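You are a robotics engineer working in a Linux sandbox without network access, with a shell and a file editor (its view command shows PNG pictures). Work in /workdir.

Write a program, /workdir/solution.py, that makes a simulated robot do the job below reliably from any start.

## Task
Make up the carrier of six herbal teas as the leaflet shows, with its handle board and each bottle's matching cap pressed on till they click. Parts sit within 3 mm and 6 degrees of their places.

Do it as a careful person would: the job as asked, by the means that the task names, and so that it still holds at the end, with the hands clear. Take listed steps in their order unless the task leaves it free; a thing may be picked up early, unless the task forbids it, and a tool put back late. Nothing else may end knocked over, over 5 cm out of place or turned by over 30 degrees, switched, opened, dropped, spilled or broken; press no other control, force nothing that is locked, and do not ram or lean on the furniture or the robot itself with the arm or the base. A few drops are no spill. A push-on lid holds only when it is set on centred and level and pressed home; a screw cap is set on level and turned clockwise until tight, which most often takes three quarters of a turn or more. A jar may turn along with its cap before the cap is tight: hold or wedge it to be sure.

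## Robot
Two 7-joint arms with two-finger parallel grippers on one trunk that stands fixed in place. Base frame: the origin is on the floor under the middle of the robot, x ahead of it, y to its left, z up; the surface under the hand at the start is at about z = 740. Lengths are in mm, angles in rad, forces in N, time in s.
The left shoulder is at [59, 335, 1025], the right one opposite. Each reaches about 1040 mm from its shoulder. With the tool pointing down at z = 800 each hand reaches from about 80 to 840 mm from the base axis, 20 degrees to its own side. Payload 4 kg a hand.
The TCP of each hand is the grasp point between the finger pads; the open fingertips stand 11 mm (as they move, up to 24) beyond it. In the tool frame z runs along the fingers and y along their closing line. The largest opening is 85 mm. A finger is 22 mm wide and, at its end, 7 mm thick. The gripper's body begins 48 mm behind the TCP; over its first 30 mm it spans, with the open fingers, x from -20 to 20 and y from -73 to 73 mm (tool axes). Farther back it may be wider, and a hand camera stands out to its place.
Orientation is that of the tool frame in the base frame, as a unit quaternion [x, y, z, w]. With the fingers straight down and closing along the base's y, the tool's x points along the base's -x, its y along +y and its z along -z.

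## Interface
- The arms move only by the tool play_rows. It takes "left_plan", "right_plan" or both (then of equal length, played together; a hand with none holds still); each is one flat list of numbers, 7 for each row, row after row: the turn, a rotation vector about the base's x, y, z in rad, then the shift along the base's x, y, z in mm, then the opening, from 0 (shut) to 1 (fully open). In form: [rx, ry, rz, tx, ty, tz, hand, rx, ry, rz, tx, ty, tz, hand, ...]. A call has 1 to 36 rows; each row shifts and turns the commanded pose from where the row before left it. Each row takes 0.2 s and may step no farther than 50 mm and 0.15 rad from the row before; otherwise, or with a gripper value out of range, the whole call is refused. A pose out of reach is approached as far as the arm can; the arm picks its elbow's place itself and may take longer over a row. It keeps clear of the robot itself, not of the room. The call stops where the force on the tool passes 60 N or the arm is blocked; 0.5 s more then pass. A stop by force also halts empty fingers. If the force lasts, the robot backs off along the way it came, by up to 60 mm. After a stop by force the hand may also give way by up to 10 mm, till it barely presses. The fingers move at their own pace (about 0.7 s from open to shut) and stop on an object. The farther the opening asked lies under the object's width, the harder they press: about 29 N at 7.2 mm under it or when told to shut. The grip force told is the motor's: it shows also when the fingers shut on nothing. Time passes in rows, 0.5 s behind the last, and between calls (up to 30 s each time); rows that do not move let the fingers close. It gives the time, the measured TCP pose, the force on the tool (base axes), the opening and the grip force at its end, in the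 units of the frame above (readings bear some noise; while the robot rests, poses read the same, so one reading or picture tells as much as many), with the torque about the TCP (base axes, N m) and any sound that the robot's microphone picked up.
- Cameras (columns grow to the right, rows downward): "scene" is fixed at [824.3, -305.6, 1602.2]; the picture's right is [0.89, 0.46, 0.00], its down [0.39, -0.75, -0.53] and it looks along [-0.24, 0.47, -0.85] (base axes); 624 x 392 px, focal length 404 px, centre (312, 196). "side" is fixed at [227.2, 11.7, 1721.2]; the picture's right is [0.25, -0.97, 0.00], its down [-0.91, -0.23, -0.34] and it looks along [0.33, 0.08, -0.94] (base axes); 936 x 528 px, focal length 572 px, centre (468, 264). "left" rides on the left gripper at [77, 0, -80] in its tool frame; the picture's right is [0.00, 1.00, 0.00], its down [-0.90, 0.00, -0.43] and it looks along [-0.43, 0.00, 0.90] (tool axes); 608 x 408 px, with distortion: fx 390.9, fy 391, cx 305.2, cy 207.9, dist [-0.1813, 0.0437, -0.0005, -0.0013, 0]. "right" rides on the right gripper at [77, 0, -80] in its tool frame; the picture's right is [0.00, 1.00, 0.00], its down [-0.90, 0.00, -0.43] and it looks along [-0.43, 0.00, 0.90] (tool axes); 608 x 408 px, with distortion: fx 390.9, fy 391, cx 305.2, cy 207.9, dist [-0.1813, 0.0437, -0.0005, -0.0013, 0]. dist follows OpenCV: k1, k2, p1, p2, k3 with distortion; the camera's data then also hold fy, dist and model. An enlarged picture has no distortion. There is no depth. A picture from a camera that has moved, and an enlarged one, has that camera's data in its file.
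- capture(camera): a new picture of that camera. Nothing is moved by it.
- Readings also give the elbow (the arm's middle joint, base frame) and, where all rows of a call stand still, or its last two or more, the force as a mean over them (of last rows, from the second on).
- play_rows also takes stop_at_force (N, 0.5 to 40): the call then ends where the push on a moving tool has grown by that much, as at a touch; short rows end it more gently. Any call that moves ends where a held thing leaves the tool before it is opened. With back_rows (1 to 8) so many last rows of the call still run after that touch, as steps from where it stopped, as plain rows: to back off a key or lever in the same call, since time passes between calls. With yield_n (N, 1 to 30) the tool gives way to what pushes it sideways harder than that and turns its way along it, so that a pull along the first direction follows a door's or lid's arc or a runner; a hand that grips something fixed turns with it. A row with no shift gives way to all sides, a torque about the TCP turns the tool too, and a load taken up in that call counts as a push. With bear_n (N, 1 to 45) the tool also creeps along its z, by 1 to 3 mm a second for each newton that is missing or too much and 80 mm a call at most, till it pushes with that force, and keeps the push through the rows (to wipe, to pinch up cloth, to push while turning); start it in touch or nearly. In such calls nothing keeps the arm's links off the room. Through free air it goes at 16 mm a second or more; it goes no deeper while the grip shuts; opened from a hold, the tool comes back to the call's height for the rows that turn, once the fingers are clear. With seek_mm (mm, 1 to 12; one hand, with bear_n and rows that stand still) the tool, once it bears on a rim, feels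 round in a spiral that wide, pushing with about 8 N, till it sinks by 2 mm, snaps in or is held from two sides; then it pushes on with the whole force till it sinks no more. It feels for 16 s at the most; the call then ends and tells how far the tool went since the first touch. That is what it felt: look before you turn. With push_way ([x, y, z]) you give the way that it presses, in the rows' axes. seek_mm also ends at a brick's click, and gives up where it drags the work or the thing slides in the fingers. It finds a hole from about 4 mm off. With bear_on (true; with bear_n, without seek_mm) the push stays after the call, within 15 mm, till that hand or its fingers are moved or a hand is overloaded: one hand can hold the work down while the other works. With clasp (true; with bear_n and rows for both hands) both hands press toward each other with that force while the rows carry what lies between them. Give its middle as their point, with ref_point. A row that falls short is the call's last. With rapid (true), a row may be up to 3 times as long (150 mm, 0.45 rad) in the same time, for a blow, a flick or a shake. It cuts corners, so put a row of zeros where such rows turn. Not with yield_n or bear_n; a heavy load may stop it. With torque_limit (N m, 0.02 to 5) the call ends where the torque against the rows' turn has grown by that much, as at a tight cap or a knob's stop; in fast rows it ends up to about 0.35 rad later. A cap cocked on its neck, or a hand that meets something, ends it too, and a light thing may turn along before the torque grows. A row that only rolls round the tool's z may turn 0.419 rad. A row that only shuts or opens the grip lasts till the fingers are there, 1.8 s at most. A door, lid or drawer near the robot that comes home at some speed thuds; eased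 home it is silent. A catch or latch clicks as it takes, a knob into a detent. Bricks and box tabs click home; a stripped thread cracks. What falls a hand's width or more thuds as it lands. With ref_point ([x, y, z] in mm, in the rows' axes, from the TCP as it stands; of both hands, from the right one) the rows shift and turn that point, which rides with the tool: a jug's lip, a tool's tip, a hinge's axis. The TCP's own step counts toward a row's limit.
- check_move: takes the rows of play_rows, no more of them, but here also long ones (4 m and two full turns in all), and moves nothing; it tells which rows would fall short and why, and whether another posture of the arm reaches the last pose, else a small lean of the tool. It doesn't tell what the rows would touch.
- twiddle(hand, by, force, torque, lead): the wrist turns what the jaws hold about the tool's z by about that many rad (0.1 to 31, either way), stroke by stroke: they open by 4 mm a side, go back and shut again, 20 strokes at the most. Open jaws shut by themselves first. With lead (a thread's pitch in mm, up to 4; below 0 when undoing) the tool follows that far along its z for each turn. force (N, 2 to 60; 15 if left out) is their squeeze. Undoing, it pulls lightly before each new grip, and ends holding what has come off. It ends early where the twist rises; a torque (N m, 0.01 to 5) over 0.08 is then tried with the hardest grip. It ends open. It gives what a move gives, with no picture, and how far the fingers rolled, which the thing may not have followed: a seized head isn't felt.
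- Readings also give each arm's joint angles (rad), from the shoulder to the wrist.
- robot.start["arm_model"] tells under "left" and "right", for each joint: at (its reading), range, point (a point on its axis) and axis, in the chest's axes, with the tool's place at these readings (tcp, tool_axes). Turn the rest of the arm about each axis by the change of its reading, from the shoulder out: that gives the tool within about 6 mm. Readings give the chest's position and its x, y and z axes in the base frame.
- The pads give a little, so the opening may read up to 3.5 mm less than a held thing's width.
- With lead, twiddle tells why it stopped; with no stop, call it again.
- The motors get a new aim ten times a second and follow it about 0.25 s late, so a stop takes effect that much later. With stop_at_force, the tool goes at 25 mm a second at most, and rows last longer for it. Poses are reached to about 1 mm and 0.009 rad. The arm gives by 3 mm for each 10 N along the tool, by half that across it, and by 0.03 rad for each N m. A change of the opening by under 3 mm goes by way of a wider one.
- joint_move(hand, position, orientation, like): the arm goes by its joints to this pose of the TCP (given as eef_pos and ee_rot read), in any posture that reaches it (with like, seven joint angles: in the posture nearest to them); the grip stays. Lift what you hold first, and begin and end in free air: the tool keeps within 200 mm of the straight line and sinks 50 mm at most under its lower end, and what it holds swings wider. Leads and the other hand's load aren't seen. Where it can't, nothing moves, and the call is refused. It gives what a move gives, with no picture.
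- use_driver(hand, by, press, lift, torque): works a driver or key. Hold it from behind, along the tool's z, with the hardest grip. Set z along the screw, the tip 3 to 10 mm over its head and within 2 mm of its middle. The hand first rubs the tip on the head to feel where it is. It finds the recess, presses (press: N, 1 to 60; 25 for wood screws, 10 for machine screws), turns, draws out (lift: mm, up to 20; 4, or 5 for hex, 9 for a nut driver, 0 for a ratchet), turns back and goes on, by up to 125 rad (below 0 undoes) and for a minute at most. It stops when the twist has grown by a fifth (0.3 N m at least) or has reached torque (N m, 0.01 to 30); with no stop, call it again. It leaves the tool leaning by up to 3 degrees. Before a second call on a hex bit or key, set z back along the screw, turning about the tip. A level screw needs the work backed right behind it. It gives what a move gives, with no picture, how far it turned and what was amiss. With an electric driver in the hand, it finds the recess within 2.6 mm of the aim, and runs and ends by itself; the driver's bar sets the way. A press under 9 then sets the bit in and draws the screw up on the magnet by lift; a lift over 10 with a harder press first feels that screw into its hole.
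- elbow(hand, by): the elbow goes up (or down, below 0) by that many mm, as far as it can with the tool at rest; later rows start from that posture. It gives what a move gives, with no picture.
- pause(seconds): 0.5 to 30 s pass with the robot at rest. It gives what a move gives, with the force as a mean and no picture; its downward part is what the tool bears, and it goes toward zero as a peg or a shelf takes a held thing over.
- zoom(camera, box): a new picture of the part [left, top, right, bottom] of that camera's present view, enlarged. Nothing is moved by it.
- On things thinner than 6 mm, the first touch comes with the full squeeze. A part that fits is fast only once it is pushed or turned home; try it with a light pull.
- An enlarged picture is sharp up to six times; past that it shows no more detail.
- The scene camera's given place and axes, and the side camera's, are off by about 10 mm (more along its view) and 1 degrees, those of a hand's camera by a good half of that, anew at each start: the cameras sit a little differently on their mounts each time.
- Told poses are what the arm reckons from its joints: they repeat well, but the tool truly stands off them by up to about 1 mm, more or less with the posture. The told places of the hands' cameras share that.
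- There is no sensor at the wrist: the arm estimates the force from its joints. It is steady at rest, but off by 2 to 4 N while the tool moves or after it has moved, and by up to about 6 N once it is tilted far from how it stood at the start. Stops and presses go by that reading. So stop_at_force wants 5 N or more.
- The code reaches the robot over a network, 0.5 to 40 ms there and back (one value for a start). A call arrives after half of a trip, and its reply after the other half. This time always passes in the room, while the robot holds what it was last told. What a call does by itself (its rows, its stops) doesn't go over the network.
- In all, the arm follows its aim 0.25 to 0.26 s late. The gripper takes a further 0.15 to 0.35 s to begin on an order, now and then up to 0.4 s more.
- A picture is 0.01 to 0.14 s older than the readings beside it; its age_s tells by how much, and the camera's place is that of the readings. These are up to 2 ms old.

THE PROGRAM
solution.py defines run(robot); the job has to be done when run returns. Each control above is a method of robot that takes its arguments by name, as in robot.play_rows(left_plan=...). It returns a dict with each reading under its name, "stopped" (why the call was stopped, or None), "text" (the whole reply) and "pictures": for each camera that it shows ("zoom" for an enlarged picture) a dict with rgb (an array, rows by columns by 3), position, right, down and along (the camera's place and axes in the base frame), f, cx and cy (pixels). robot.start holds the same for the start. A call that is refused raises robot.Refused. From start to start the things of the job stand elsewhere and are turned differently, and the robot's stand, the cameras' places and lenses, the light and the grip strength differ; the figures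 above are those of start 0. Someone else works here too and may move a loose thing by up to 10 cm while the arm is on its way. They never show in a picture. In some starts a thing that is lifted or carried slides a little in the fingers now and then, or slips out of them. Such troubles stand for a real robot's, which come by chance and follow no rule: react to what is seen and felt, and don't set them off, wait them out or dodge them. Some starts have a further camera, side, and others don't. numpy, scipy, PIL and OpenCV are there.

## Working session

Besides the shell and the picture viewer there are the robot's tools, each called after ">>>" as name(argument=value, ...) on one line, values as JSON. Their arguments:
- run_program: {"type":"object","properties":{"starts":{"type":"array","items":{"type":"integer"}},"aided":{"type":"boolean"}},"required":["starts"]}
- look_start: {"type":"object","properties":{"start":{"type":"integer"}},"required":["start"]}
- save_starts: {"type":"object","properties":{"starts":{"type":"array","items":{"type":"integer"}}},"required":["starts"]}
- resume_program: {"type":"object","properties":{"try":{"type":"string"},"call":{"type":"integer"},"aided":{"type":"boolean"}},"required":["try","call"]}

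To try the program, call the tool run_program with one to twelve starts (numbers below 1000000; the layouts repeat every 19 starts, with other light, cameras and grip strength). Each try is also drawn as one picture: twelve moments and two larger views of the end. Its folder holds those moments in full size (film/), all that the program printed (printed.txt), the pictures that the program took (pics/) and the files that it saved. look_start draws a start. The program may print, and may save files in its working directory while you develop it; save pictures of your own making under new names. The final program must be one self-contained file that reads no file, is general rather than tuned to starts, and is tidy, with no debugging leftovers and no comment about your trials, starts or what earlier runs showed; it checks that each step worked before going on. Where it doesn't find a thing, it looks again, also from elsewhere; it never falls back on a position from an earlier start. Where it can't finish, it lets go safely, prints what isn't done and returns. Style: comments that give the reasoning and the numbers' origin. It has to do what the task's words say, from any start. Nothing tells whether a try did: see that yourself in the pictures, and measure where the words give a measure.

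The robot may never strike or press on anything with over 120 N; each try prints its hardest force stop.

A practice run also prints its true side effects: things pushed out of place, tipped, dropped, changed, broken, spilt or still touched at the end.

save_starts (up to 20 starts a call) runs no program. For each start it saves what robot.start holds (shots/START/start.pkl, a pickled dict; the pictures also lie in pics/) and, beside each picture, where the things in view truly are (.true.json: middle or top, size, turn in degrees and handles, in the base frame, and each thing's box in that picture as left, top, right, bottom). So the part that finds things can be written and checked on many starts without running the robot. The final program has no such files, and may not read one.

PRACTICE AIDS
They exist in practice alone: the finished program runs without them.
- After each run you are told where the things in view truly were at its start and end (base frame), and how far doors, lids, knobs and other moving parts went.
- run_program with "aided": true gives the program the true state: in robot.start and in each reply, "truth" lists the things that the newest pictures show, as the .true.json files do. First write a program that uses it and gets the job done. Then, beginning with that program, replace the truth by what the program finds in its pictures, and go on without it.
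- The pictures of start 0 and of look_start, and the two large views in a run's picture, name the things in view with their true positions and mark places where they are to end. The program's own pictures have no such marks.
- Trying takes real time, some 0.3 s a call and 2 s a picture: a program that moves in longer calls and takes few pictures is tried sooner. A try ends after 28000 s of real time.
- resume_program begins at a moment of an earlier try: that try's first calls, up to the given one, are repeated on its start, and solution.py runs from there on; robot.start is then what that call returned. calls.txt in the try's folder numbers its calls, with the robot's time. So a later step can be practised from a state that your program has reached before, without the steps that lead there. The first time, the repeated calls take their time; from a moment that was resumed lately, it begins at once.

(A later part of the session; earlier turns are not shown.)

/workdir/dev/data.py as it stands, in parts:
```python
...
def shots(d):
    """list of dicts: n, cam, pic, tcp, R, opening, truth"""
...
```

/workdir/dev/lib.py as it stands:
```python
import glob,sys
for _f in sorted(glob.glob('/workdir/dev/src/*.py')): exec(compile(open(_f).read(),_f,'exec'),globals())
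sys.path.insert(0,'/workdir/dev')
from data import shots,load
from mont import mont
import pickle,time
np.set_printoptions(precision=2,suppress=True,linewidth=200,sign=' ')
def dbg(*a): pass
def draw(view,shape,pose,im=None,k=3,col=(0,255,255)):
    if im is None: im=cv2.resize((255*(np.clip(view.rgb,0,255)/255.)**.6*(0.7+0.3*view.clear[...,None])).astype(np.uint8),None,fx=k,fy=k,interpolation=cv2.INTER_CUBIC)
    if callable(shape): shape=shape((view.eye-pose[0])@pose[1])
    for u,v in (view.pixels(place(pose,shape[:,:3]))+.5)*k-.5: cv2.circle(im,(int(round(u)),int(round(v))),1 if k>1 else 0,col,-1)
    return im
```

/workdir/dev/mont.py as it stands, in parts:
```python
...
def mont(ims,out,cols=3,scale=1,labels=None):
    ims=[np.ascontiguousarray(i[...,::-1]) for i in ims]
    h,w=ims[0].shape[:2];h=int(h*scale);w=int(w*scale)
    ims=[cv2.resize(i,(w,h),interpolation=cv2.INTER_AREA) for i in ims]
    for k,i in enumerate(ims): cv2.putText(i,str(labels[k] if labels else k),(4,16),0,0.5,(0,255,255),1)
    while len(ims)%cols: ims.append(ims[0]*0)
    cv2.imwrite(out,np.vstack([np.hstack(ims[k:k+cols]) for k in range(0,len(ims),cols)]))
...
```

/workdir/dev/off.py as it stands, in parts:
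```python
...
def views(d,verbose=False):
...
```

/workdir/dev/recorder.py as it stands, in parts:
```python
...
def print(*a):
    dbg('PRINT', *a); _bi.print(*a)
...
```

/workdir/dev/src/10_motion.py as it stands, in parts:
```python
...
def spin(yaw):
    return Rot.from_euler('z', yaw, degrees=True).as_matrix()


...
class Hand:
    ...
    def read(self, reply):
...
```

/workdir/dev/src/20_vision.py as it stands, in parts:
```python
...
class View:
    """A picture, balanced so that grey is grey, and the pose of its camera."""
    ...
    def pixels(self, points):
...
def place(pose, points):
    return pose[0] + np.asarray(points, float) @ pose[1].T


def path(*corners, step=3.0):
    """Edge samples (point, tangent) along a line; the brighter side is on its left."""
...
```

View /workdir/v/m.png

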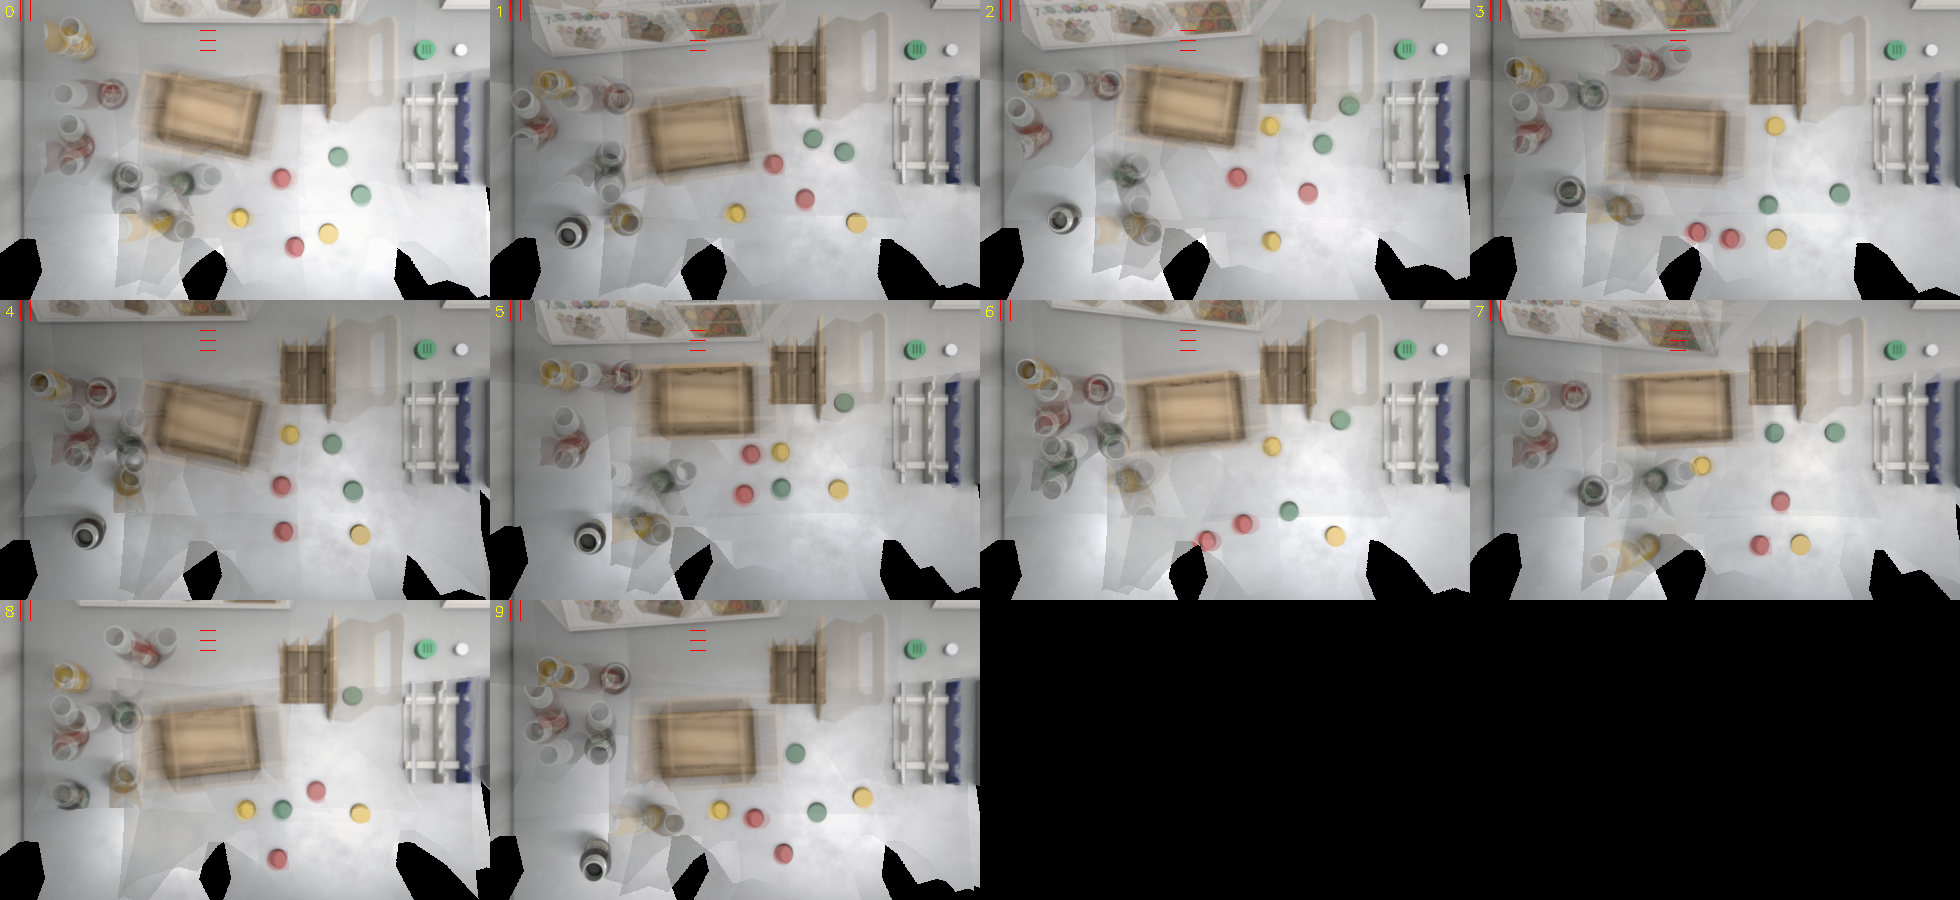

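```bash
cd /workdir
cat > /tmp/a.py <<'E'
import sys;sys.path.insert(0,'dev')
from off import *
ims=[]
for d in sorted(glob.glob('runs/008_*'))[:6]:
    V,T=views(d);t=T[0];pose=(np.array(t['centre'][:2]+[740.]),spin(t['yaw']+90))
    y,z=np.meshgrid(np.arange(105,-105,-.5),np.arange(70,-5,-.5))
    for n,x in(('left',-65.5),(13,-65.5),(21,-65.5),(39,65.5)):
        v=V[n]
        if x>0:
            s=[s for s in shots(d) if s['cam']=='scene'][0];v=View(s['pic'])
        ims.append((255*(v.read(v.rgb,v.pixels(place(pose,np.stack([0*y+x,y,z],-1))))/255)**.6).astype(np.uint8))
    im=V[13];px=im.read(im.rgb,im.pixels(place(pose,np.stack([0*y-65.5,y,z],-1))));m=(px[...,0]>2*px[...,1])&(px[...,0]>25)&(abs(y-75)<20)&(z>5)&(z<60)
    if m.any():print(y[m].mean(),z[m].mean(),np.sqrt(m.sum()/4/np.pi),np.median(px[m],0),px[70,210])
mont(ims,'v/m.png',4,1)
E
python /tmp/a.py
```

```text
78.18611111111112 33.33611111111111 3.7846987830302403 [ 68.76  30.26  21.65] [ 77.61  61.92  43.26]Traceback (most recent call last):
  File "/tmp/a.py", line 8, in <module>
    v=V[n]
      ~^^^
KeyError: 39
```

View /workdir/v/m.png

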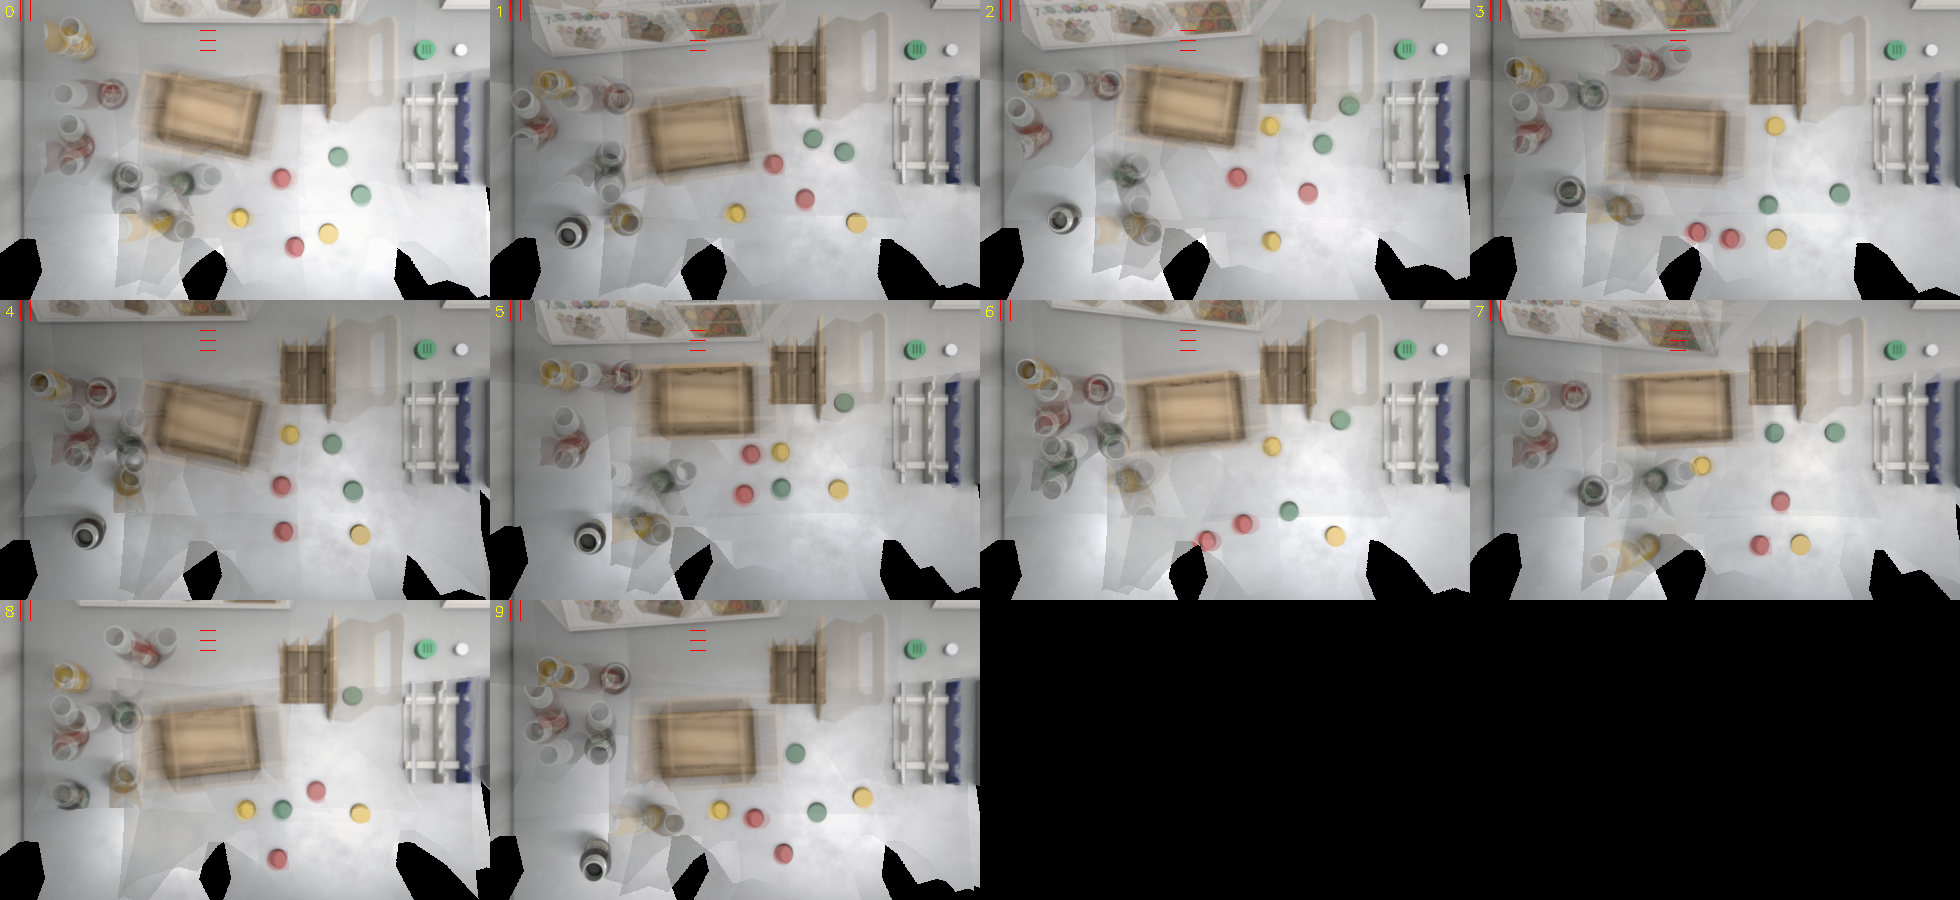

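```bash
cd /workdir && sed -i 's/(39,65.5)/(21,65.5)/' /tmp/a.py && python /tmp/a.py && echo OK
```

```text
78.18611111111112 33.33611111111111 3.7846987830302403 [ 68.76  30.26  21.65] [ 77.61  61.92  43.26]
80.03478260869565 37.928260869565214 4.278179338873952 [ 72.59  30.81  20.39] [ 85.63  67.42  47.56]
80.52604166666667 37.31597222222222 4.787307364817192 [ 41.19  16.5   10.22] [ 50.16  40.59  26.97]
80.0657894736842 37.45864661654135 4.600826820390231 [ 54.88  21.95  14.55] [ 64.68  51.2   35.68]
OK
```

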